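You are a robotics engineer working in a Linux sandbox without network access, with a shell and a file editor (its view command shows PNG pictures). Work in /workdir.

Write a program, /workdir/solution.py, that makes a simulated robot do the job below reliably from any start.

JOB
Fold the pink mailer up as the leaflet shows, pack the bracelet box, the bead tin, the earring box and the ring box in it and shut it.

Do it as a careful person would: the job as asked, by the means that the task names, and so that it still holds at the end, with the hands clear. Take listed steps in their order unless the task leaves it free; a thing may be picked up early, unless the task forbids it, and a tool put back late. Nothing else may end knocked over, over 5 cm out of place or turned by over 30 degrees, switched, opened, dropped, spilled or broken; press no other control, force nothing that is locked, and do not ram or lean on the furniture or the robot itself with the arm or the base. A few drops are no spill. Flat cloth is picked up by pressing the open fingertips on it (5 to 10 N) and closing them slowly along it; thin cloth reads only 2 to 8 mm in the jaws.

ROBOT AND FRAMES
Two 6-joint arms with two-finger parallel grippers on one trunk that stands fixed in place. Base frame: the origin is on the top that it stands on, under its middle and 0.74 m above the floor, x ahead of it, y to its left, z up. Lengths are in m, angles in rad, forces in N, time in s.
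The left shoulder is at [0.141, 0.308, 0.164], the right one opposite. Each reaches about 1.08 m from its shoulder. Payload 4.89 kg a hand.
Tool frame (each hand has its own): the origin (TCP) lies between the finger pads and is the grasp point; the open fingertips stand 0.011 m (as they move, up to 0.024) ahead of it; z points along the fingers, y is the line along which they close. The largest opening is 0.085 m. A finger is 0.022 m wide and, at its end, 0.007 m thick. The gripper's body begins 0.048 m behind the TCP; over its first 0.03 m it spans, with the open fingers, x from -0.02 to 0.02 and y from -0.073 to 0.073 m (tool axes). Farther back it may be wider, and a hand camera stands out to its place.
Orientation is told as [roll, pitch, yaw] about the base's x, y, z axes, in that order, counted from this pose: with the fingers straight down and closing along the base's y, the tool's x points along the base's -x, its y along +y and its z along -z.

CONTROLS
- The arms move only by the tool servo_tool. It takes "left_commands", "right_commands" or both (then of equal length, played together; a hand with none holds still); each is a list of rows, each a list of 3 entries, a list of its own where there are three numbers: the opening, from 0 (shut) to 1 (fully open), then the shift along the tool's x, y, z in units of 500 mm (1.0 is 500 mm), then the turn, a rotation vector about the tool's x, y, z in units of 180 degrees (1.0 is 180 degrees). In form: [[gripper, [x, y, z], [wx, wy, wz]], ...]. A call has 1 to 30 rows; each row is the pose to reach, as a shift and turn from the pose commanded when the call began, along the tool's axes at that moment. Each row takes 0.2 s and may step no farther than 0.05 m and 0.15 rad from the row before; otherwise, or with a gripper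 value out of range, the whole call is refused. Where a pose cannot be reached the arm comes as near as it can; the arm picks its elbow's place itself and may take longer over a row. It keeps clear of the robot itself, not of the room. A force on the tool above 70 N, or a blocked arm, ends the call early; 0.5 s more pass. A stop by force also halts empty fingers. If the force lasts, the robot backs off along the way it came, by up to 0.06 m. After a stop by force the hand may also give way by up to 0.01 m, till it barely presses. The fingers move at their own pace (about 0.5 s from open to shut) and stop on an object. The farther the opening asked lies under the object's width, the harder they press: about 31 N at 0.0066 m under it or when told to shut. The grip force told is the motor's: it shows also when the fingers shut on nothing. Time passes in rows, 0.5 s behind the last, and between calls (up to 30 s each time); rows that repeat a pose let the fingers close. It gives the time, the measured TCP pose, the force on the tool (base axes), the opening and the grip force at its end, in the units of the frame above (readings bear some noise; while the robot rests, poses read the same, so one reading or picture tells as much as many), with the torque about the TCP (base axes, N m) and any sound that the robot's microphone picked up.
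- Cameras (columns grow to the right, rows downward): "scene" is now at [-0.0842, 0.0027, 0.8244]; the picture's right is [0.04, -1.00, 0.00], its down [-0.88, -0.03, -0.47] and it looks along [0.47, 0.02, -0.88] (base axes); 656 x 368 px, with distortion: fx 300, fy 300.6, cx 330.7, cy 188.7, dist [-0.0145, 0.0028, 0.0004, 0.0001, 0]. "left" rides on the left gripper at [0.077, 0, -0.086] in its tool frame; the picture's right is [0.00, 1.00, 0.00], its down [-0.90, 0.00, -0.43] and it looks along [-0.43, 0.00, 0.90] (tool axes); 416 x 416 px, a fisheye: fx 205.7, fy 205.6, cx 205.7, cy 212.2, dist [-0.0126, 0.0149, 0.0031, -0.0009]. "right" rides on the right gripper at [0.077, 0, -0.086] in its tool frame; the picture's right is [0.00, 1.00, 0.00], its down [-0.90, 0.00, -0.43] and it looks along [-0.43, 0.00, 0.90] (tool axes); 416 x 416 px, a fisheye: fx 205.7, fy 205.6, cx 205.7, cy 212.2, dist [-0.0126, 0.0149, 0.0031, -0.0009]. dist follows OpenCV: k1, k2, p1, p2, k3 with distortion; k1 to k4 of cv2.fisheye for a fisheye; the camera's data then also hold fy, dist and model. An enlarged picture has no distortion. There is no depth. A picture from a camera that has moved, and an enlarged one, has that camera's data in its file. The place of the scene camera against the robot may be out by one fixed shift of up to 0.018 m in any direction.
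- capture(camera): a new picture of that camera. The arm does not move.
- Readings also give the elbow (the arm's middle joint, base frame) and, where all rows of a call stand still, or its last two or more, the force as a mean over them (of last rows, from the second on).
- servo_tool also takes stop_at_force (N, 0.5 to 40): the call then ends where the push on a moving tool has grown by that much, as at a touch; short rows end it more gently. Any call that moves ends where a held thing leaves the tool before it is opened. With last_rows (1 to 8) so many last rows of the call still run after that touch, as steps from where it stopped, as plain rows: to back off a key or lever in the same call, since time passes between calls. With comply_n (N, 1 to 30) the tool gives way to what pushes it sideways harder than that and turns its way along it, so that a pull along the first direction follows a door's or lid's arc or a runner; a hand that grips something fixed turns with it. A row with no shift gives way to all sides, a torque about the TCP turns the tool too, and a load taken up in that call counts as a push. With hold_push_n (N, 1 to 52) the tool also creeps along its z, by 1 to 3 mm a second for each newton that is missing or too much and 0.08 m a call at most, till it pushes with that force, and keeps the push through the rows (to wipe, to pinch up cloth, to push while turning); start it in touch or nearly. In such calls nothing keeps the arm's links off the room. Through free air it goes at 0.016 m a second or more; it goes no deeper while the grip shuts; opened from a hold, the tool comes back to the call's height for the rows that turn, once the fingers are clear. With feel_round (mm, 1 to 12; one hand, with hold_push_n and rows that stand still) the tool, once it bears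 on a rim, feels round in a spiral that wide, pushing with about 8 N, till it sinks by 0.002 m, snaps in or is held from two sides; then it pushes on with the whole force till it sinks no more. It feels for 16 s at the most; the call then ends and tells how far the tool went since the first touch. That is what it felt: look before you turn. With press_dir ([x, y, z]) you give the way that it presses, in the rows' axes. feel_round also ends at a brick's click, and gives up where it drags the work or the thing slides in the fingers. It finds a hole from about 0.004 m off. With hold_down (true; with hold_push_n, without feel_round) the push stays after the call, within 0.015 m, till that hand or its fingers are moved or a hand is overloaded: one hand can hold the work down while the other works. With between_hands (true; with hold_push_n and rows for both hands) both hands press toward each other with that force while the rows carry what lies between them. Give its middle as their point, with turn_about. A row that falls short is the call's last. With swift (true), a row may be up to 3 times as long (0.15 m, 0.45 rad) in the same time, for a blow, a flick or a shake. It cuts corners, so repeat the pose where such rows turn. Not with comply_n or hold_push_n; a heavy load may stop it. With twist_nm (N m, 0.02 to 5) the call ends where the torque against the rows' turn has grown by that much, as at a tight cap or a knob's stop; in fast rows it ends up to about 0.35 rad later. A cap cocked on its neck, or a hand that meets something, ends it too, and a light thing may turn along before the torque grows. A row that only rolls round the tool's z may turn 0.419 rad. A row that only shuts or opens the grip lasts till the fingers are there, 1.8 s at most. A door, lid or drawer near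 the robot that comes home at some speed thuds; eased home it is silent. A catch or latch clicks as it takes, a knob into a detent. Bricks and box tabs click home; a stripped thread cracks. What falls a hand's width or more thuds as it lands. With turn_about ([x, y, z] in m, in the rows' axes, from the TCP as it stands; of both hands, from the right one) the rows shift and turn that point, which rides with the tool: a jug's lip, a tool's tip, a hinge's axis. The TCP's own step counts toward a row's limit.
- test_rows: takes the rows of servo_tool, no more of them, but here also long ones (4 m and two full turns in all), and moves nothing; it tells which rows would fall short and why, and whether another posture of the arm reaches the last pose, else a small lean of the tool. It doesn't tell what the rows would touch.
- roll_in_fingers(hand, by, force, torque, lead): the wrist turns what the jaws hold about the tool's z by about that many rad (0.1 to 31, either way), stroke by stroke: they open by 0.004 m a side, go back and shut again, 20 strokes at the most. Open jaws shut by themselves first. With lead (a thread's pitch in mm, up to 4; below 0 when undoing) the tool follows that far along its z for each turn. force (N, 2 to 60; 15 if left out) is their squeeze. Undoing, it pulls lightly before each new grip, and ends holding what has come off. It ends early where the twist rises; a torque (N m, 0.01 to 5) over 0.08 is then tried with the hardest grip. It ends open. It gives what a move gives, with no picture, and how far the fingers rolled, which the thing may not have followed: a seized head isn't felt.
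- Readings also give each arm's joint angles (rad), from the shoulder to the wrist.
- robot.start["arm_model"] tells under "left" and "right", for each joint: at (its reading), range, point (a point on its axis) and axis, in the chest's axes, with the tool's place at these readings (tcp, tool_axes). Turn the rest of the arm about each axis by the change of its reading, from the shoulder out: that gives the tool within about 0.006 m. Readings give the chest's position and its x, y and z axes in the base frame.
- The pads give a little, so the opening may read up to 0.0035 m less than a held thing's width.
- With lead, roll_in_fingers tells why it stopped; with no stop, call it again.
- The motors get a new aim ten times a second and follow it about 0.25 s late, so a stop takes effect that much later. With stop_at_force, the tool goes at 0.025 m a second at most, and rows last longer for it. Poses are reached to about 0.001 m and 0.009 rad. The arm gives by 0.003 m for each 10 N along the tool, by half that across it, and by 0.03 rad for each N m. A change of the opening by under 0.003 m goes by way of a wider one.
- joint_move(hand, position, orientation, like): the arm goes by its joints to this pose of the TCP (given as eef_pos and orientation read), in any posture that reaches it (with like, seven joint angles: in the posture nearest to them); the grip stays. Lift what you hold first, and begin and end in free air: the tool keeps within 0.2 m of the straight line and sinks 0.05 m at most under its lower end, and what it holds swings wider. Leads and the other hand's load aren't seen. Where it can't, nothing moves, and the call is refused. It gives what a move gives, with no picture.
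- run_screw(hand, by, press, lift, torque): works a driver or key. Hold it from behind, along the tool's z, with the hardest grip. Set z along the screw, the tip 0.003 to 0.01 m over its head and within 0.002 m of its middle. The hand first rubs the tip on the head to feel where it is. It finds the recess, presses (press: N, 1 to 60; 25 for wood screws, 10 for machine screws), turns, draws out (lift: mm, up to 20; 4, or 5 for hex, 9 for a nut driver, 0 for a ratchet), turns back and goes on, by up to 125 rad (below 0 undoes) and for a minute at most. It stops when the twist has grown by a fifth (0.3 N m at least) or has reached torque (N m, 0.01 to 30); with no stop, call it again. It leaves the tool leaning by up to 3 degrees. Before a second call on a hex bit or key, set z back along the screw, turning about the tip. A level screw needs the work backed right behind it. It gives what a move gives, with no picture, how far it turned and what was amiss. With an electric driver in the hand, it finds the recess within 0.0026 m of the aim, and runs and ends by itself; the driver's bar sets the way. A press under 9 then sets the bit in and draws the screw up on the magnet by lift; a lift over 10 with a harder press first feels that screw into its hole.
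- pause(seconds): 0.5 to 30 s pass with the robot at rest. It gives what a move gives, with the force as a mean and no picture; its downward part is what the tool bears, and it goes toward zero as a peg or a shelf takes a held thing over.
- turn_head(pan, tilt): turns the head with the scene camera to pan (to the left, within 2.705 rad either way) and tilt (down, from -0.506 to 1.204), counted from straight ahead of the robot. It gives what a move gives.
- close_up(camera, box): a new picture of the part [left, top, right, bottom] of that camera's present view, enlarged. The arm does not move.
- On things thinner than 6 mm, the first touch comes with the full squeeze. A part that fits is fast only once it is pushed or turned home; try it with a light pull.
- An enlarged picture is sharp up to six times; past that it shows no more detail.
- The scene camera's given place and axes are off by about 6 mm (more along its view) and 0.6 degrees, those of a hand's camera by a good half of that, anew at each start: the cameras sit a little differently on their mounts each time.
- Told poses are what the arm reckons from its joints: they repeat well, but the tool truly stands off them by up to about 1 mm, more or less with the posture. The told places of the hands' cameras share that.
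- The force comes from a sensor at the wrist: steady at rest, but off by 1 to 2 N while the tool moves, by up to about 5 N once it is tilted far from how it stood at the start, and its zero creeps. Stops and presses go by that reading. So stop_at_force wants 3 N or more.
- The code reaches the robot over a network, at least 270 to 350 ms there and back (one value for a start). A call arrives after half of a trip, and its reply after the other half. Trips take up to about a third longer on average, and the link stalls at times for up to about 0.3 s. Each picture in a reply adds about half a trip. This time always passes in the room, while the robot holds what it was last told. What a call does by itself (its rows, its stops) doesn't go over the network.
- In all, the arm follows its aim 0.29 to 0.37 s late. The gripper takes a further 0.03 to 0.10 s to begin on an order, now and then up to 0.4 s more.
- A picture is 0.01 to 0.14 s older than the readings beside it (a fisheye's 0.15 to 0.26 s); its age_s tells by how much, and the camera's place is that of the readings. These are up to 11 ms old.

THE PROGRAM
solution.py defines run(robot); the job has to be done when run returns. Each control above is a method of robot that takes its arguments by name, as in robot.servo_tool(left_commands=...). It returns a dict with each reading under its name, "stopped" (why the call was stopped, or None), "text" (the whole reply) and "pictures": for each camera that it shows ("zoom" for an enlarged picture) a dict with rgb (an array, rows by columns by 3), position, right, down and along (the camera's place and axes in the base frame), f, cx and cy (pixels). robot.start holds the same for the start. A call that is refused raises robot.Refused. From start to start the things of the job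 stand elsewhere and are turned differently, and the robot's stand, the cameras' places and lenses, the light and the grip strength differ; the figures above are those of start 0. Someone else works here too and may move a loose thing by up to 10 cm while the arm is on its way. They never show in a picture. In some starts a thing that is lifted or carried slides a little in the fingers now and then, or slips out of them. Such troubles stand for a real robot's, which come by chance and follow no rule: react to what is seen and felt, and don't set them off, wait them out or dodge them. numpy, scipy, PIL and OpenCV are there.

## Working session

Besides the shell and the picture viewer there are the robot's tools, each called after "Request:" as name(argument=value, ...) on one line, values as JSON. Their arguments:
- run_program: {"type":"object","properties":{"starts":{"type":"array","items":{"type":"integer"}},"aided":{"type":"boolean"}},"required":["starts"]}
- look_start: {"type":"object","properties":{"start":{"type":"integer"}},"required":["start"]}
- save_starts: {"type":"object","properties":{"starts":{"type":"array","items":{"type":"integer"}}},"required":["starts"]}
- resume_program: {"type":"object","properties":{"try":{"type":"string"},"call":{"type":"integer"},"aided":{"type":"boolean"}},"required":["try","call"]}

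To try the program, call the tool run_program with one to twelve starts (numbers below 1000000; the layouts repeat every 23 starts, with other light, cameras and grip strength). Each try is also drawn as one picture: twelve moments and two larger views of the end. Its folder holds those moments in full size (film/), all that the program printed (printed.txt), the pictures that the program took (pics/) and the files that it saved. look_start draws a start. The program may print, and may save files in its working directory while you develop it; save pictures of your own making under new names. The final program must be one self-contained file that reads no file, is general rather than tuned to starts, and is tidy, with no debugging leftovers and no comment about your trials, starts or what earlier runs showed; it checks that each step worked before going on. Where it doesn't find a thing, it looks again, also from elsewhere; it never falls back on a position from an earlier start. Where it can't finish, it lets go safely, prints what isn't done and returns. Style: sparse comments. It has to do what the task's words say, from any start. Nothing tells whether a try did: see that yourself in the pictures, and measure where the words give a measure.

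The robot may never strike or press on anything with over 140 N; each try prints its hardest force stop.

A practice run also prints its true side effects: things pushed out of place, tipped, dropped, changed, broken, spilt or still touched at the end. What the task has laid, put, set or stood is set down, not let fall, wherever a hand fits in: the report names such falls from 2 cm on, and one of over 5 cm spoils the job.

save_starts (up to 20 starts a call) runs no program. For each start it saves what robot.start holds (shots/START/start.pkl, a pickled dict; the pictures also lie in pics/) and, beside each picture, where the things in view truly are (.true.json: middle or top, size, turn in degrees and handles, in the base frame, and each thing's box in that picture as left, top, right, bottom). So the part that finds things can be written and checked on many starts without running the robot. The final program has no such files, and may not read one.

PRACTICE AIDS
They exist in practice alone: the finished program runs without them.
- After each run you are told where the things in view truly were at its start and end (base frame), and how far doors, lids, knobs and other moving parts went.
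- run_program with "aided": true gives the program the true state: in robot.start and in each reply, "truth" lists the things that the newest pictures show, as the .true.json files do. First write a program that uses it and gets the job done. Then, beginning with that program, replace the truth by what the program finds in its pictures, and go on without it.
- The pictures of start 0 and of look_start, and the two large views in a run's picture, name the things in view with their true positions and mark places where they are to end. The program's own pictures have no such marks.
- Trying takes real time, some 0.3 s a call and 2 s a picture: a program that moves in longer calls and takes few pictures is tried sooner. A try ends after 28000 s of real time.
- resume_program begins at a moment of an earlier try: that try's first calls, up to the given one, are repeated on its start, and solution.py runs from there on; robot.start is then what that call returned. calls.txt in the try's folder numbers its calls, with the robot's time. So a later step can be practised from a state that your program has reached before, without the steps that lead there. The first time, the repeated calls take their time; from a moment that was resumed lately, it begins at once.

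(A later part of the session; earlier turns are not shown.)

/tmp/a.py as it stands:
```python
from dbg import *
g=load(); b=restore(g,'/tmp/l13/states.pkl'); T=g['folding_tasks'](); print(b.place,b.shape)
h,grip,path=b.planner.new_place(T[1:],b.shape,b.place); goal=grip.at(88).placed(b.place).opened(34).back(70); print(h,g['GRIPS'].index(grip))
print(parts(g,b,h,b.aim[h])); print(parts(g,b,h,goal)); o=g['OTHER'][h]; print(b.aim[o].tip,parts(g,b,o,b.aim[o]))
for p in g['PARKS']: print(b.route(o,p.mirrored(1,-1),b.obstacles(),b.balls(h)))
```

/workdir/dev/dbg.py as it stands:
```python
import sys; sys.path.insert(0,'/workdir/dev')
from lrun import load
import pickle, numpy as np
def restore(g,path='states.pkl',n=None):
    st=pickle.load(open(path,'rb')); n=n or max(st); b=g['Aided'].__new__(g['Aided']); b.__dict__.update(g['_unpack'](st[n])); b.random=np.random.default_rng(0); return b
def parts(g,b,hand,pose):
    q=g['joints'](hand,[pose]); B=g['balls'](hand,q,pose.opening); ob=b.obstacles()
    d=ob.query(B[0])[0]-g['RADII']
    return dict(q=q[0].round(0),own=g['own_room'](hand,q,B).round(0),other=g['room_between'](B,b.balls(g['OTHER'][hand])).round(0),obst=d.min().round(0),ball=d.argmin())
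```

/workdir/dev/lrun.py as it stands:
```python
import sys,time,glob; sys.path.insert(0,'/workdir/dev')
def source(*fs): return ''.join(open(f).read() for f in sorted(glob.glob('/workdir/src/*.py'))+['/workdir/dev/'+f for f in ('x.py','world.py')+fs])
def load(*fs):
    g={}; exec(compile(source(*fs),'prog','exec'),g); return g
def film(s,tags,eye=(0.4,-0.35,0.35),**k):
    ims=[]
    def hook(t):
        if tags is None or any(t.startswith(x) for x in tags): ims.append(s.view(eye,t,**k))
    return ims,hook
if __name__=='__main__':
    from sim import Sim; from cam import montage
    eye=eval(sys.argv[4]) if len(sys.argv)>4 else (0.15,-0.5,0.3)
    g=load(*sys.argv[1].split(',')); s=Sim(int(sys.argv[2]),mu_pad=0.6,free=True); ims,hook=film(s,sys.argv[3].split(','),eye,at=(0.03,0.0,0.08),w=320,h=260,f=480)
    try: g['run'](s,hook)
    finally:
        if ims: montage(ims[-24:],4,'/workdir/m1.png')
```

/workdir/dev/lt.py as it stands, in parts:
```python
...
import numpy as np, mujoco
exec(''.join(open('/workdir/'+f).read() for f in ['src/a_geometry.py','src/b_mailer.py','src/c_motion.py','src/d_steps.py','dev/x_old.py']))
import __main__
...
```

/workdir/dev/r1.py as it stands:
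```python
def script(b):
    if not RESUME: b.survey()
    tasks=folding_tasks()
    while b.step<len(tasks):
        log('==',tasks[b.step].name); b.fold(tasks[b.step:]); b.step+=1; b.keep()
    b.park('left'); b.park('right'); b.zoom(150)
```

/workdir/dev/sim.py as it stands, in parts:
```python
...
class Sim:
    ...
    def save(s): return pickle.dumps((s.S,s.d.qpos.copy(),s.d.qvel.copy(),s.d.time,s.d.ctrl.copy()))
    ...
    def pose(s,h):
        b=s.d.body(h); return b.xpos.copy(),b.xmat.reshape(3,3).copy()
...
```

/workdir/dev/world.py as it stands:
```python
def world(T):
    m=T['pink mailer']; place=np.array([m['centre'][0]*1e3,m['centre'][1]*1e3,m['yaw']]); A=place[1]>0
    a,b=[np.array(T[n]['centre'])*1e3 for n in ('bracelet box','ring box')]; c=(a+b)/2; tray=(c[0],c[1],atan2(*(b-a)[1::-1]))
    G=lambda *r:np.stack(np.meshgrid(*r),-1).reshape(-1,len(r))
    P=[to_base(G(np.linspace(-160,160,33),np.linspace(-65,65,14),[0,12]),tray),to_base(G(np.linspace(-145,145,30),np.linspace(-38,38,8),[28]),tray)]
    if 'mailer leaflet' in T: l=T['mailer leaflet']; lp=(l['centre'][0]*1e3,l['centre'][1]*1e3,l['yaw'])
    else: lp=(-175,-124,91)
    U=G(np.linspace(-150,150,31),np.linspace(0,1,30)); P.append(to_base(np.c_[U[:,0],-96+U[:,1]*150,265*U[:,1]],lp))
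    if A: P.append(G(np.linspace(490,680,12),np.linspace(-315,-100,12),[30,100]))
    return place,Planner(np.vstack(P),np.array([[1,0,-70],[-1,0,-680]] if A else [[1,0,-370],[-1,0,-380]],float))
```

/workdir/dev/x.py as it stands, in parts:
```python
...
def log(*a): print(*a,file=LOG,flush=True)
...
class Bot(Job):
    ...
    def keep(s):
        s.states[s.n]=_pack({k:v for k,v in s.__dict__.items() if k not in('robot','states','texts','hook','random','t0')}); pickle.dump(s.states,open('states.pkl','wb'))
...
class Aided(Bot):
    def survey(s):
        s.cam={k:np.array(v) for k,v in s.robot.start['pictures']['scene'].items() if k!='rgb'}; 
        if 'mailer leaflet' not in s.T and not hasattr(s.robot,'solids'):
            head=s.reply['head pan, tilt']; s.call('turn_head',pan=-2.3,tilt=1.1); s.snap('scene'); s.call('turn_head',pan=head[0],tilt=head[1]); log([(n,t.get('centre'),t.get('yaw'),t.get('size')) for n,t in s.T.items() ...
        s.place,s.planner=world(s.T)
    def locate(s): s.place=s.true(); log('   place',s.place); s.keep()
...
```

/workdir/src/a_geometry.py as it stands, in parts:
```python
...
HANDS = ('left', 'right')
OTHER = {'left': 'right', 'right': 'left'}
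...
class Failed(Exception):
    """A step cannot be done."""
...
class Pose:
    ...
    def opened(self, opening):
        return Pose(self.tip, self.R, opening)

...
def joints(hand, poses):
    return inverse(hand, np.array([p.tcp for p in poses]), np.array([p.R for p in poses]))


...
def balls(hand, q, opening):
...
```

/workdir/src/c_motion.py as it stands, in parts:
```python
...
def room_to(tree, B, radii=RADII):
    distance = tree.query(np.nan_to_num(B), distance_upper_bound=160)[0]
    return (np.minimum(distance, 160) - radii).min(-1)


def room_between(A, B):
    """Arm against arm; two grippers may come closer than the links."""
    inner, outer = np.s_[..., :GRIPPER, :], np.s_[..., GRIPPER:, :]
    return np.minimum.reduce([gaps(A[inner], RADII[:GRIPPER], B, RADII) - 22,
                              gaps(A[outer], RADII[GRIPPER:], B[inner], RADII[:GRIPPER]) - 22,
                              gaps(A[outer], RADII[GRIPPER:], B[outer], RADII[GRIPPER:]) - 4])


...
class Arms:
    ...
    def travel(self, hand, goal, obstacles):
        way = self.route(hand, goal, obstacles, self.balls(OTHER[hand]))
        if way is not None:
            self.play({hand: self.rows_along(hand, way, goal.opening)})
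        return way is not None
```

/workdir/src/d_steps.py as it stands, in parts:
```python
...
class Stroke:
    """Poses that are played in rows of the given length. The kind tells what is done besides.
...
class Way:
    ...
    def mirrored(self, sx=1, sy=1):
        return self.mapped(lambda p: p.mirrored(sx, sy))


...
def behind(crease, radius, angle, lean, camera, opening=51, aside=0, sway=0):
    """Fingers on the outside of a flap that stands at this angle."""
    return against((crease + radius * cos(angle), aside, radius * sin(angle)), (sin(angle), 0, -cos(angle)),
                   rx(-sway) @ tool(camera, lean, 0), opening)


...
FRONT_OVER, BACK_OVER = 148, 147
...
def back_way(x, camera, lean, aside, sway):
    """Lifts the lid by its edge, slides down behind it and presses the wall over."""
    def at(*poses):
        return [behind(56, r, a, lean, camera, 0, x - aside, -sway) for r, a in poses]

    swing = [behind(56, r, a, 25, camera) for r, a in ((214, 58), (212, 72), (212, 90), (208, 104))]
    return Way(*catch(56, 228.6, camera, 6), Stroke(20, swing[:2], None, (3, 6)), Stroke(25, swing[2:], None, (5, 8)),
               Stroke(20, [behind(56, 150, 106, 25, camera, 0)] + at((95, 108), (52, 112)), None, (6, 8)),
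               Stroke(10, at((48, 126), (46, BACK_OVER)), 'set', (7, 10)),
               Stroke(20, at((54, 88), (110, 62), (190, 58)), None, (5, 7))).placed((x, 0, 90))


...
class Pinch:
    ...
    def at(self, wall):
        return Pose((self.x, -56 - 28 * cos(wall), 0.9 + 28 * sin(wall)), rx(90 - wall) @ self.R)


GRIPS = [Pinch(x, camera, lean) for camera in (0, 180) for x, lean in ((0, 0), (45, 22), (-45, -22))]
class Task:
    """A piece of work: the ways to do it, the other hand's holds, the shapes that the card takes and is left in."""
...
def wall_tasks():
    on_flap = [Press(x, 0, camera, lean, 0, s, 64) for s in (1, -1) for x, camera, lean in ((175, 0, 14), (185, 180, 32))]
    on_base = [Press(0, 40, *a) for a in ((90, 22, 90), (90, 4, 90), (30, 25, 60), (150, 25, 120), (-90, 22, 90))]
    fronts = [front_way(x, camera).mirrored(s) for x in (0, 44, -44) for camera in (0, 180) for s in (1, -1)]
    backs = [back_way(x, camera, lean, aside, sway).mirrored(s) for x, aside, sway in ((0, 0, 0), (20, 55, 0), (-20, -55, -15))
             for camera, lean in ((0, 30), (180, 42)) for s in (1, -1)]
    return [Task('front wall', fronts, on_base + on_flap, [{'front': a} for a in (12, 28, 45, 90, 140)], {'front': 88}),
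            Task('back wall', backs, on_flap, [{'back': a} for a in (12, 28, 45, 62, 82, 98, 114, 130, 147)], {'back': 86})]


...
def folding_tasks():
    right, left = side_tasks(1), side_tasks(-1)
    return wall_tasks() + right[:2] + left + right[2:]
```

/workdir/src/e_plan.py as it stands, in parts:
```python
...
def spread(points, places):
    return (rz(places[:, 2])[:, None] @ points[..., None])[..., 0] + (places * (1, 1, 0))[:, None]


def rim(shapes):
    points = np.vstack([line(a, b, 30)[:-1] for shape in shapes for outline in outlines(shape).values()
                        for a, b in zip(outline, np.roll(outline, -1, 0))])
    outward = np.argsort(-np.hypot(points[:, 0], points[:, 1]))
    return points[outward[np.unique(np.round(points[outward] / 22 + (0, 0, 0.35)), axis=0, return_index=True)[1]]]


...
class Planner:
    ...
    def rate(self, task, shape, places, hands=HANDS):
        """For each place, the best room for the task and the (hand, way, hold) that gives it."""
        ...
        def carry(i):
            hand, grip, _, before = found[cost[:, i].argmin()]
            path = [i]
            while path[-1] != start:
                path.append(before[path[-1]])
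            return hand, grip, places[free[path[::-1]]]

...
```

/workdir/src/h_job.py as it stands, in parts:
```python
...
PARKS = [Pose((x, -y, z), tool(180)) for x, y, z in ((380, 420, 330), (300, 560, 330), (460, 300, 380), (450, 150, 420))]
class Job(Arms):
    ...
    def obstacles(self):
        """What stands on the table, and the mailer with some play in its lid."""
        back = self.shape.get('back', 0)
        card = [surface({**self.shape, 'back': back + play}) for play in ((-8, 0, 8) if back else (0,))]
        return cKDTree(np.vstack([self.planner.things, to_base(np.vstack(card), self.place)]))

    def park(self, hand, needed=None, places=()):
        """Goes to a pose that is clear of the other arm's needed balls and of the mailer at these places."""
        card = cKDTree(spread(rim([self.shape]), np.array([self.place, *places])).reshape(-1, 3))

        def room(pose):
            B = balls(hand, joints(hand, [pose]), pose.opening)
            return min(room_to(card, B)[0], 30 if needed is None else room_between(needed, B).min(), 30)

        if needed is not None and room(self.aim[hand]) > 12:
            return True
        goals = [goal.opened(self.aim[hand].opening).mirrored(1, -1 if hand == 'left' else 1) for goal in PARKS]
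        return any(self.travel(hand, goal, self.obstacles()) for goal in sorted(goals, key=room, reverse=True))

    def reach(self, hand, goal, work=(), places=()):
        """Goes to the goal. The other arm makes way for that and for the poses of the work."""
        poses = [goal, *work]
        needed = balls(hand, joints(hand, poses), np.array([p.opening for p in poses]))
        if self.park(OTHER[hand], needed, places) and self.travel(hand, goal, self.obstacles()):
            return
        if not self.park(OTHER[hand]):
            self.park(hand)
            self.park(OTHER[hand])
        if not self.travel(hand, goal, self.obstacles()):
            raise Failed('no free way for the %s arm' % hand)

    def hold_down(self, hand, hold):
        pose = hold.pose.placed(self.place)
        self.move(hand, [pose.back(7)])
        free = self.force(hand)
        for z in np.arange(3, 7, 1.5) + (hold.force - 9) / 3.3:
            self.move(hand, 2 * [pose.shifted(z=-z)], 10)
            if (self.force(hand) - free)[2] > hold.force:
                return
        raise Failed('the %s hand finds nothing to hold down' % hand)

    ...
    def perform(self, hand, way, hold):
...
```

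```bash
cd /workdir && python3 - <<'EOF'
def between(s,a,b,new):
    i=s.index(a); j=s.index(b,i); return s[:i]+new+s[j:]
p='src/h_job.py'; s=open(p).read()
s=between(s,'    def park(','    def hold_down(','''    def park(self, hand, needed=None, places=()):
        """Goes to a pose that is clear of the other arm's needed balls and of the mailer at these places."""
        card = cKDTree(spread(rim([self.shape]), np.array([self.place, *places])).reshape(-1, 3))

        def room(pose):
            B = balls(hand, joints(hand, [pose]), pose.opening)
            return min(room_to(card, B)[0], 30 if needed is None else room_between(needed, B).min(), 30)

        if needed is not None and room(self.aim[hand]) > 12:
            return True
        goals = [goal.opened(self.aim[hand].opening).mirrored(1, -1 if hand == 'left' else 1) for goal in PARKS]
        goals.sort(key=room, reverse=True)
        return any(self.travel(hand, goal, self.obstacles()) for goal in goals if room(goal) >= min(8, room(goals[0])))

    def reach(self, hand, goal, work=(), places=()):
        """Goes to the goal. The other arm makes way for that and for the poses of the work."""
        poses = [goal, *work]
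        needed = balls(hand, joints(hand, poses), np.array([p.opening for p in poses]))
        if self.park(OTHER[hand], needed, places) and self.travel(hand, goal, self.obstacles()):
            return
        self.park_both()
        if not (self.park(OTHER[hand], needed, places) and self.travel(hand, goal, self.obstacles())):
            raise Failed('no free way for the %s arm' % hand)

    def park_both(self):
        for hand in 2 * HANDS:
            home = PARKS[0].mirrored(1, -1 if hand == 'left' else 1)
            if np.linalg.norm(self.aim[hand].tip - home.tip) > 5:
                self.travel(hand, home.opened(self.aim[hand].opening), self.obstacles())

''')
open(p,'w').write(s)
EOF
sed -i "s/b.park('left'); b.park('right'); b.zoom(150)/b.park_both(); b.zoom(150)/" dev/r1.py
(AT=/tmp/l13 /workdir/dev/py /workdir/dev/lrun.py r1.py 13 none >/dev/null 2>/tmp/l13/err.txt &) ; sleep 75;  grep -v "feel_edge\|hold_down\|travel\|feel_table\|let_go" /tmp/l12/log.txt | cut -c1-150; grep "==\|FAIL\|place\|Err" /tmp/l13/log.txt
```

```text
== front wall
6 follow t14/4 [-0 0 1 0]  | r[   0.6 -116.3    5. ] F[0. 0. 0.] w51
14 follow t26/7 [-1 3 4 -1]2 fw=44 | r[  -0.8 -105.4   35.4] F[-0.9 -2.1 -0.1] w51
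15 follow t27/7 [-1 4 4 -1]2  | r[  -0.8 -104.    36.6] F[-0.9 -2.1 -0.1] w51
16 follow t30/8 [-1 4 1 -1] fw=144 lfe=-4 rfe=-4 | r[  0.4 -25.4  23.2] F[ 1.3 -2.   7.1] w51
18 follow t33/9 [-1 4 1 -1] fw=87 lfe=0 rfe=0 | r[  0.  -81.6  95.7] F[-0. -0. -0.] w51
   place [ 243. -133.   92.]
== back wall
23 take_wall t44/33 [0 0 1 0]  | l[  0.  -57.   28.9] F[-0.  0.  0.] w34
24 take_wall t45/33 [-0 -0 1 0]  | l[ -0. -57.  29.] F[-0.  -0.2  0.6] w1
25 carry t47/33 [-22 -59 1 -0]  | l[ -22.  -116.2   29. ] F[0.4 0.2 0.5] w1
   place [ 302.9 -152.9   91.9]
32 follow t61/37 [0 0 1 0]  | r[ 19.4 283.2   5. ] F[ 0. -0. -0.] w51
40 follow t73/39 [0 -0 1 0] bw=6 l=7 tf=4 | r[ 20.5 287.1  35.8] F[-0.4  1.9  0.1] w51
41 follow t76/40 [0 -1 1 0] bw=33 l=17 | r[ 20.6 219.2 148.8] F[-0.1  0.3 -0.4] w51
42 follow t78/40 [0 -1 1 0] bw=56 l=22 | r[ 20.  131.6 197.2] F[-0.1  0.5 -0.3] w51
43 follow t80/41 [0 -1 1 0] bw=79 l=34 | r[ 20.   15.8 197.5] F[0.2 0.6 0.1] w51
44 follow t83/41 [0 -1 1 0] bw=47 fw=75 l=147 tf=-27 | r[55.  45.8 43.3] F[-0.3  2.5  8.7] w0
45 follow t84/42 [0 -1 1 0] bw=50 fw=58 tf=-19 | r[55.   9.4 33.2] F[0.1 0.4 2.1] w0
47 follow t89/43 [0 -1 1 0] bw=38 fw=85 l=92 tf=-17 | r[ 55.  164.9 154. ] F[0. 0. 0.] w0
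   place [ 303.4 -152.8   92.3]
== right front ear
    > touch front wall/right outer, right box/tuck flap, right outer/tuck flap
    > touch front wall/right outer, right box/tuck flap, right outer/tuck flap
    > touch front wall/right outer, right box/tuck flap, right outer/tuck flap
54 follow t103/46 [3 10 1 -3]  | l[ 122. -100.   15.] F[-0.  0.  0.] w0
    > touch front wall/right outer, right box/tuck flap, right outer/tuck flap
55 follow t106/47 [-9 8 3 -7]1 rfe=122 tf=-40 | l[ 60.8 -26.9  20.1] F[39.4 -0.4 -0.1] w0
    > touch front wall/right outer, left back/right front ear, left heel/right front ear, left outer/right front ear, left outer/tuck flap, right box/
57 follow t110/48 [-9 14 1 -5] fw=77 rfe=72 tf=-35 | l[147.1  19.7  85.5] F[ 0. -0. -0.] w0
    > touch left outer/tuck flap, right box/tuck flap, right outer/tuck flap
    > touch front wall/right outer, left outer/tuck flap, right box/tuck flap, right outer/tuck flap
    > touch front wall/right outer, right box/tuck flap, right outer/tuck flap
   place [ 294.1 -165.9   82.4]
== right back ear
63 follow t120/50 [-5 -2 1 2]  | l[125.8 101.6  17.1] F[17.7 10.   5.4] w0
    > touch left back/right back ear
64 follow t124/50 [-93 -38 1 -13] bw=25 l=82 rbe=7 | l[58.3 28.5 19.4] F[19.4  4.4  6. ] w0
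    > touch left back/right back ear, lid/right box, right box/tuck flap
66 follow t127/51 [-94 -32 1 -18] bw=27 l=80 rbe=0 | l[147.1 -19.7  85.5] F[ 0.  0. -0.] w0
    > touch left back/right back ear, lid/right box
    > touch lid/right box, right box/tuck flap, right outer/tuck flap
   place [ 313.5 -263.2   65.2]
== left front ear
71 take_wall t138/66 [0 0 1 0]  | l[  0.  -57.   28.9] F[ 0.  0. -0.] w34
72 take_wall t140/67 [-0 -0 1 0] fw=88 | l[ -0. -57.  29.] F[-0.  -0.2  0.5] w1
73 carry t143/67 [38 61 1 50]  | l[81.3 24.8 29. ] F[-0.4 -0.4  0.5] w1
   place [ 273.5 -203.3  115.2]
    > touch left outer/tuck flap
    > touch left outer/tuck flap
    > touch left body/tuck flap, left outer/tuck flap
    > touch left body/tuck flap
79 follow t153/69 [-0 -0 1 0]  | r[-122. -100.   15.] F[-0. -0. -0.] w0
    > touch left body/tuck flap
80 follow t157/70 [0 -0 1 0] bw=27 fw=82 lfe=150 llw=10 l=98 tf=-22 | r[-54.5 -27.7  17.4] F[-2.1  1.3  1.1] w0
    > touch left body/tuck flap, left front ear/right back, left lid wing/right cam
82 follow t160/71 [0 -0 1 0] bw=31 fw=85 lfe=90 llw=0 l=91 tf=-17 | r[-147.6    4.    87.1] F[-0. -0. -0.] w0
    > touch left body/tuck flap, left lid wing/right cam
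    > touch left body/tuck flap, left front ear/right back, left lid wing/right cam
    > touch left body/tuck flap, left outer/tuck flap
   place [ 273.5 -203.2  115.3]
== left back ear
    > touch left outer/tuck flap
    > touch left outer/tuck flap
    > touch left body/tuck flap, left outer/tuck flap
    > touch left body/tuck flap
89 follow t173/73 [-0 -0 1 0] bw=35 lbe=18 l=86 | r[-122.2  100.1   15.2] F[-1.3  1.   0.4] w0
    > touch left body/tuck flap
90 follow t176/74 [-0 -0 1 0] bw=21 lbe=35 lfe=93 llw=117 | r[-54.4  28.   17.3] F[-2.3 -0.3  0.3] w0
    > touch left back ear/right back, left back ear/right heel, left back ear/right outer, left body/tuck flap, left front ear/right heel, left front 
92 follow t180/75 [-0 -0 1 0] bw=32 lfe=91 llw=70 l=90 | r[-144.9  -18.9   87.1] F[ 0.  0. -0.] w0
    > touch left front ear/right heel, left lid wing/right outer
    > touch left body/tuck flap, left front ear/right back, left front ear/right heel, left front ear/right inner, left front ear/right outer, left li
    > touch left body/tuck flap, left outer/tuck flap
   place [ 273.5 -203.2  115.4]
== left outer wall
    > touch left outer/tuck flap
    > touch left outer/tuck flap
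    > touch left body/tuck flap, left outer/tuck flap
    > touch left body/tuck flap
99 follow t194/77 [-0 -0 1 -0]  | r[-214.3    0.6    5. ] F[ 0.  0. -0.] w51
    > touch left body/tuck flap
    > touch left body/tuck flap
    > touch left body/tuck flap
    > touch left body/tuck flap
    > touch left body/tuck flap
    > touch left body/tuck flap
    > touch left body/tuck flap
    > touch left body/tuck flap
    > touch left body/tuck flap
    > touch left body/tuck flap
109 follow t207/80 [-0 -0 1 -0] liw=10 low=12 lwt=12 | r[-208.6   -0.6   34. ] F[-1.7  0.   0.2] w51
    > touch left body/tuck flap
110 follow t209/80 [-0 -0 1 -0] lbe=44 liw=8 low=41 | r[-170.6   -0.5   73.3] F[-0.4  0.2 -0.5] w51
    > touch left body/tuck flap
111 follow t211/81 [-0 -0 1 -0] bw=24 lbe=85 llw=89 low=85 l=88 | r[-90.4  -0.  103.4] F[-2.2 -0.1 -0.6] w51
112 follow t213/81 [-0 -0 1 -0] bw=31 lbe=43 liw=0 llw=70 low=40 lwt=1 l=90 | r[-154.7    0.   132.6] F[-0. -0. -0.] w51
    > touch left body/tuck flap
    > touch left outer/tuck flap
   place [ 273.5 -203.4  115.4]
== left inner wall
    > touch left outer/tuck flap
    > touch left outer/tuck flap
    > touch left body/tuck flap, left outer/tuck flap
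    > touch left body/tuck flap
120 follow t229/84 [-0 -0 1 0] lbe=51 liw=2 low=47 lwt=3 | r[-187.7    0.    47.4] F[-0.1  0.  -0.1] w50
    > touch left body/tuck flap, left inner wall/right back
121 follow t231/84 [-0 -0 1 0] bw=26 lbe=83 liw=8 llw=80 low=83 lwt=10 l=87 | r[-117.9    0.    81.3] F[-1.4 -0.  -0.5] w50
    > touch left inner wall/right back, left inner wall/right heel
122 follow t233/85 [0 -0 1 0] bw=0 lbe=46 lfe=99 liw=17 llw=128 low=91 lwt=58 l=110 | r[-69.7   0.1  64.4] F[-2.8  0.5  4.2] w42
    > touch left inner wall/right back
123 follow t235/85 [-0 0 3 0]2 bw=-7 lfe=104 liw=29 lwt=62 l=117 | r[-68.4  -1.8  59.9] F[ 10.5 -11.8  51.5] w40
124 follow t236/85 [-1 0 3 -0]3 lfe=100 liw=56 lwt=37 | r[-69.4  -2.   63.4] F[-2.6  1.6 14.5] w34
    > stopped
FAILED a move fell short: force
== front wall
   place [ 45.8 188.9 -95.1]
   place [ 45.7 188.4 -95. ]
== back wall
FAILED no free way for the right arm
```

```bash
cd /workdir && python3 - <<'EOF'
p='src/d_steps.py'; s=open(p).read()
s=s.replace("(212, 90), (208, 104))]","(212, 86), (208, 98))]")
s=s.replace("[behind(56, 150, 106, 25, camera, 0)] + at((95, 108), (52, 112)), None, (6, 8)),","[behind(56, 168, 80, lean, camera, 0)] + at((115, 66), (56, 60)), None, (4, 7)),")
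s=s.replace("Stroke(10, at((48, 126), (46, BACK_OVER)), 'set', (7, 10)),","Stroke(10, at((48, 82), (48, 104)), None, (5, 8)), Stroke(10, at((48, 126), (46, BACK_OVER)), 'set', (7, 10)),")
s=s.replace("for camera, lean in ((0, 30), (180, 42))","for camera, lean in ((0, 34), (180, 42))")
open(p,'w').write(s)
EOF
cat > dev/r4.py <<'EOF'
def script(b):
    b.survey(); T=folding_tasks(); b.perform(*b.planner.rate(Task('f',T[0].ways,T[0].holds[:5],T[0].shapes,{}),{},b.place[None])[1][0]); b.shape.update(T[0].after); b.locate()
    b.carry('left',GRIPS[0],np.array([b.place,(303,-153,92)])); b.locate(); b.keep()
    import os
    for k in eval(os.environ.get('K','[6]')):
        S=b.robot.save(); A=dict(b.aim); log('way',k); b.perform('right',T[1].ways[k],T[1].holds[2 if 0 else 0]); b.robot.load(S); b.aim=A
EOF
K=[0,2,8] dev/py dev/lrun.py r4.py 12 follow "(0.5,0.1,0.15)";  grep -v "feel_edge\|hold_down\|travel\|feel_table\|let_go" log.txt | cut -c1-150 | tail -n +12; tail -4 /tmp/l13/log.txt | cut -c1-150;  sed -i 's/^for p in g\[.PARKS.\].*/for hh in (h,o): print([b.route(hh,p.mirrored(1,-1 if hh=="left" else 1),b.obstacles(),b.balls(g["OTHER"][hh])) is not None for p in g["PARKS"]])/' /tmp/a.py; dev/py /tmp/a.py
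```

```text
28 follow t50/13 [0 0 1 0]  | r[ -0.6 283.2   5. ] F[-0. -0.  0.] w51
36 follow t62/16 [0 -1 1 0] bw=6 l=7 tf=3 | r[  0.5 287.   35.9] F[-0.4  1.9  0.1] w51
37 follow t65/17 [0 -1 1 0] bw=32 l=18 | r[  0.6 219.1 148.9] F[-0.   0.3 -0.4] w51
38 follow t67/18 [0 -1 1 0] bw=55 l=22 | r[ -0.  131.5 197.2] F[-0.   0.5 -0.3] w51
39 follow t69/18 [0 -1 1 0] bw=73 l=34 | r[  0.1  37.  201.7] F[0.2 0.5 0.1] w51
40 follow t72/19 [0 -1 1 0] bw=60 l=21 tf=0 | r[-0.  93.2 42.7] F[-0.1  1.   0.1] w0
    > touch lid/right box, right box/tuck flap
41 follow t73/19 [0 -1 1 1] bw=103 l=15 | r[-0.  53.9 40.8] F[-0.2  2.5 -0.2] w0
    > touch lid/right box
42 follow t75/20 [0 -3 1 1] bw=144 fw=86 lbe=-4 rbe=-4 | r[-0.  17.4 27.4] F[-0.3  5.9  3.5] w0
44 follow t79/21 [1 -3 1 1] bw=86 lbe=-0 rbe=-0 | r[  0.  165.7 155.3] F[-0.  0. -0.] w0
way 2
51 follow t56/24 [0 0 1 0]  | r[ -0.6 283.2   5. ] F[-0. -0.  0.] w51
59 follow t67/27 [0 -0 1 0] bw=6 l=7 tf=3 | r[  0.5 287.   35.9] F[-0.4  1.9  0.1] w51
60 follow t70/28 [0 -1 1 0] bw=32 l=18 | r[  0.6 219.1 148.9] F[-0.   0.3 -0.4] w51
61 follow t72/28 [0 -1 1 0] bw=55 l=22 | r[ -0.  131.5 197.2] F[-0.   0.5 -0.3] w51
62 follow t74/29 [0 -1 1 0] bw=73 l=34 | r[  0.1  37.1 201.7] F[0.2 0.5 0.1] w51
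63 follow t77/29 [0 -1 1 0] bw=60 l=29 tf=-16 | r[-0.  92.4 41.5] F[-0.3  1.3 -0. ] w0
    > touch right cam/tuck flap
64 follow t79/30 [0 -1 1 1] bw=103 | r[-0.  53.1 39.6] F[-0.2  2.5 -0.2] w0
    > touch right cam/tuck flap
65 follow t80/30 [1 -5 1 2] bw=141 fw=86 lbe=-4 l=19 rbe=-4 | r[-0.2 11.2 34.2] F[-1.1  7.6  4.7] w0
67 follow t85/31 [1 -5 1 2] bw=85 lbe=-0 l=27 rbe=-0 | r[  0.  164.8 154.1] F[-0.  0. -0.] w0
way 8
73 follow t50/34 [0 0 1 0]  | r[-20.6 283.2   5. ] F[-0. -0.  0.] w51
81 follow t62/37 [0 -1 1 0] bw=6 l=7 tf=3 | r[-19.5 286.9  35.8] F[-0.4  1.8  0.1] w51
82 follow t65/37 [0 -1 1 0] bw=32 l=18 | r[-19.4 219.  148.8] F[ 0.   0.3 -0.4] w51
83 follow t67/38 [0 -1 1 0] bw=55 l=23 | r[-20.  131.4 197.2] F[ 0.   0.5 -0.3] w51
84 follow t69/38 [0 -1 1 0] bw=72 l=35 | r[-19.9  37.  201.6] F[0.3 0.5 0.1] w51
85 follow t72/39 [0 -1 1 0] bw=59 l=22 tf=0 | r[-60.2  93.1  41.1] F[-0.1  0.9  0.1] w0
    > touch lid/right box, right box/tuck flap
86 follow t73/39 [0 -1 2 1] bw=102 l=15 | r[-50.3  53.9  42. ] F[-1.4  2.5  0.1] w0
    > touch lid/right box
87 follow t75/40 [0 -4 1 1] bw=143 fw=86 lbe=-4 l=17 rbe=-4 | r[-48.3  18.3  28.4] F[0.5 4.9 3.8] w0
89 follow t79/41 [1 -4 1 1] bw=85 lbe=-0 l=14 rbe=-0 | r[-60.2 165.6 153.6] F[ 0.  0. -0.] w0
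28 travel t55/28 [0 0 1 0]  | r[576.9 386.1 330. ] F[-0. -0.  0.] w0
29 travel t59/29 [0 0 1 0]  | l[-259.9  312.8  330. ] F[-0. -0. -0.] w51
30 travel t60/29 [0 0 1 0]  | l[-392.3  220.9  330. ] F[-0. -0. -0.] w51
FAILED no free way for the right arm
[ 45.7 188.4 -95. ] {'front': 88}
right 2
{'q': array([-25., -28., 110.,  82.,  90., -25.]), 'own': array([62.]), 'other': array([227.]), 'obst': np.float64(74.0), 'ball': np.int64(2)}
{'q': array([85., 45., 58., 81., 92.,  1.]), 'own': array([9.]), 'other': array([-104.]), 'obst': np.float64(33.0), 'ball': np.int64(42)}
[300. 560. 330.] {'q': array([-59., -34., 113.,  78.,  90., -59.]), 'own': array([62.]), 'other': array([227.]), 'obst': np.float64(102.0), 'ball': np.int64(0)}
[True, True, True, True]
[True, True, True, True]
```

```bash
cd /workdir; ls -la . src dev runs | head -120; wc -l src/* dev/*.py
```

```text
.:
total 5152
drwxr-xr-x  8 agent agent    4096 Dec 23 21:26 .
drwxr-xr-x 22 root  root     4096 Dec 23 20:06 ..
drwxr-xr-x  2 agent agent    4096 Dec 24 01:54 dev
-rw-r--r--  1 agent agent       0 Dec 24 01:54 log.txt
-rw-r--r--  1 agent agent  177019 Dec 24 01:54 m1.png
-rw-r--r--  1 agent agent 3704591 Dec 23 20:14 m2.png
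drwxr-xr-x  2 agent agent    4096 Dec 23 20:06 pics
drwxr-xr-x 34 agent agent    4096 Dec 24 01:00 runs
drwxr-xr-x 25 agent agent    4096 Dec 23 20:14 shots
-rw-r--r--  1 agent agent   51183 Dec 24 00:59 solution.py
drwxr-xr-x  2 agent agent    4096 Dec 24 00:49 src
drwxr-xr-x  3 agent agent    4096 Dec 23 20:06 start0
-rw-r--r--  1 agent agent   11452 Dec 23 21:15 states.json
-rw-r--r--  1 agent agent 1284415 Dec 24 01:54 states.pkl

dev:
total 6660
drwxr-xr-x 2 agent agent    4096 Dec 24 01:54 .
drwxr-xr-x 8 agent agent    4096 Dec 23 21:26 ..
-rw-r--r-- 1 agent agent    2302 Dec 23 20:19 base0.py
-rw-r--r-- 1 agent agent    3982 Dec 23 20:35 bot0.py
-rw-r--r-- 1 agent agent    4755 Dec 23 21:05 bot1.py
-rw-r--r-- 1 agent agent    1922 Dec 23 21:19 cal.py
-rw-r--r-- 1 agent agent    1740 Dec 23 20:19 cam.py
-rw-r--r-- 1 agent agent     544 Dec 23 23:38 d1.py
-rw-r--r-- 1 agent agent     718 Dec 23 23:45 d2.py
-rw-r--r-- 1 agent agent     622 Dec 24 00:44 dbg.py
-rw-r--r-- 1 agent agent    1418 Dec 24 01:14 diag.py
-rw-r--r-- 1 agent agent    1011 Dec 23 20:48 e.py
-rw-r--r-- 1 agent agent    1958 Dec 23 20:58 e12.py
-rw-r--r-- 1 agent agent     563 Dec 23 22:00 f2.py
-rw-r--r-- 1 agent agent    3034 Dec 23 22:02 f3.py
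-rw-r--r-- 1 agent agent    4507 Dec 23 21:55 fm.py
-rw-r--r-- 1 agent agent     641 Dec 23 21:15 ik.py
-rw-r--r-- 1 agent agent    2725 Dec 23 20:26 kin.py
-rwxr-xr-x 1 agent agent      87 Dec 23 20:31 last.sh
-rw-r--r-- 1 agent agent     864 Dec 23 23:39 lrun.py
-rw-r--r-- 1 agent agent    3436 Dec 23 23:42 lt.py
-rwxr-xr-x 1 agent agent     312 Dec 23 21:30 mk.sh
-rw-r--r-- 1 agent agent    4868 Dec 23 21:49 o1.py
-rw-r--r-- 1 agent agent    1382 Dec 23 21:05 ops.py
-rw-r--r-- 1 agent agent 6599396 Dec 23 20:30 ortho.npy
-rw-r--r-- 1 agent agent    1343 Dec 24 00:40 plan.py
-rwxr-xr-x 1 agent agent     127 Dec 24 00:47 py
-rw-r--r-- 1 agent agent     213 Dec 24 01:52 r1.py
-rw-r--r-- 1 agent agent    4000 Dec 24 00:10 r2.py
-rw-r--r-- 1 agent agent     867 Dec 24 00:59 r3.py
-rw-r--r-- 1 agent agent     475 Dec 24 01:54 r4.py
-rw-r--r-- 1 agent agent   17125 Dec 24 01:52 sim.py
-rw-r--r-- 1 agent agent   16954 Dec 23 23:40 sim_tabs.py
-rw-r--r-- 1 agent agent    1979 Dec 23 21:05 t1.py
-rw-r--r-- 1 agent agent    2870 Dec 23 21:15 t2.py
-rw-r--r-- 1 agent agent     906 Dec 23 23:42 t3.py
-rw-r--r-- 1 agent agent     172 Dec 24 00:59 v.py
-rw-r--r-- 1 agent agent    1748 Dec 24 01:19 why.py
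-rw-r--r-- 1 agent agent     902 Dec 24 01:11 world.py
-rw-r--r-- 1 agent agent    4671 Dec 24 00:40 x.py
-rw-r--r-- 1 agent agent    4401 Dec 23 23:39 x_old.py

runs:
total 136
drwxr-xr-x 34 agent agent 4096 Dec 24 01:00 .
drwxr-xr-x  8 agent agent 4096 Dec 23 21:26 ..
drwxr-xr-x  4 agent agent 4096 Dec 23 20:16 003_start6
drwxr-xr-x  3 agent agent 4096 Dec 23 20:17 004_start2
drwxr-xr-x  4 agent agent 4096 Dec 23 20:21 005_start12
drwxr-xr-x  4 agent agent 4096 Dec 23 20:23 006_start12
drwxr-xr-x  4 agent agent 4096 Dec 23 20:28 007_start12
drwxr-xr-x  4 agent agent 4096 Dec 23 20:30 008_start2
drwxr-xr-x  4 agent agent 4096 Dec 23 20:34 009_start12
drwxr-xr-x  4 agent agent 4096 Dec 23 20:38 010_start12
drwxr-xr-x  4 agent agent 4096 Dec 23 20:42 011_start12
drwxr-xr-x  4 agent agent 4096 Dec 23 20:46 012_start12
drwxr-xr-x  4 agent agent 4096 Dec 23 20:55 013_start12
drwxr-xr-x  4 agent agent 4096 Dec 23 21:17 014_start12
drwxr-xr-x  4 agent agent 4096 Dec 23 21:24 015_start12
drwxr-xr-x  4 agent agent 4096 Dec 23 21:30 016_start12
drwxr-xr-x  4 agent agent 4096 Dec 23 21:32 017_start12
drwxr-xr-x  4 agent agent 4096 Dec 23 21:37 018_start12
drwxr-xr-x  4 agent agent 4096 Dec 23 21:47 019_start12
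drwxr-xr-x  4 agent agent 4096 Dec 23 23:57 020_start12
drwxr-xr-x  4 agent agent 4096 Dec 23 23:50 020_start7
drwxr-xr-x  4 agent agent 4096 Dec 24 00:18 021_start12
drwxr-xr-x  4 agent agent 4096 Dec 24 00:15 021_start13
drwxr-xr-x  4 agent agent 4096 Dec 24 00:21 021_start35
drwxr-xr-x  4 agent agent 4096 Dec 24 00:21 021_start58
drwxr-xr-x  4 agent agent 4096 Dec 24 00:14 021_start7
drwxr-xr-x  4 agent agent 4096 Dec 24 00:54 022_start12
drwxr-xr-x  4 agent agent 4096 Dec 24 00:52 022_start13
drwxr-xr-x  4 agent agent 4096 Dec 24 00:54 022_start35
drwxr-xr-x  4 agent agent 4096 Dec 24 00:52 022_start58
drwxr-xr-x  4 agent agent 4096 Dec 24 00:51 022_start6
drwxr-xr-x  4 agent agent 4096 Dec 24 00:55 022_start7
drwxr-xr-x  4 agent agent 4096 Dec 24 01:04 023_start12
drwxr-xr-x  4 agent agent 4096 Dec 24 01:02 023_start35

src:
total 64
drwxr-xr-x 2 agent agent 4096 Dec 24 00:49 .
drwxr-xr-x 8 agent agent 4096 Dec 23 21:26 ..
-rw-r--r-- 1 agent agent 8396 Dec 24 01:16 a_geometry.py
-rw-r--r-- 1 agent agent 2840 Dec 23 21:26 b_mailer.py
-rw-r--r-- 1 agent agent 7437 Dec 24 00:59 c_motion.py
-rw-r--r-- 1 agent agent 8978 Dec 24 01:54 d_steps.py
-rw-r--r-- 1 agent agent 9507 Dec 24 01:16 e_plan.py
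-rw-r--r-- 1 agent agent 7120 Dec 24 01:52 h_job.py
   234 src/a_geometry.py
    61 src/b_mailer.py
   151 src/c_motion.py
   186 src/d_steps.py
   169 src/e_plan.py
   159 src/h_job.py
    43 dev/base0.py
    74 dev/bot0.py
    81 dev/bot1.py
    34 dev/cal.py
    34 dev/cam.py
     5 dev/d1.py
     7 dev/d2.py
     9 dev/dbg.py
    17 dev/diag.py
    23 dev/e.py
    35 dev/e12.py
     9 dev/f2.py
    37 dev/f3.py
    58 dev/fm.py
     9 dev/ik.py
    86 dev/kin.py
    16 dev/lrun.py
    47 dev/lt.py
    81 dev/o1.py
    21 dev/ops.py
    26 dev/plan.py
     6 dev/r1.py
    56 dev/r2.py
    11 dev/r3.py
     6 dev/r4.py
   217 dev/sim.py
   215 dev/sim_tabs.py
    33 dev/t1.py
    45 dev/t2.py
    15 dev/t3.py
     4 dev/v.py
    14 dev/why.py
    10 dev/world.py
    72 dev/x.py
    65 dev/x_old.py
  2481 total
```

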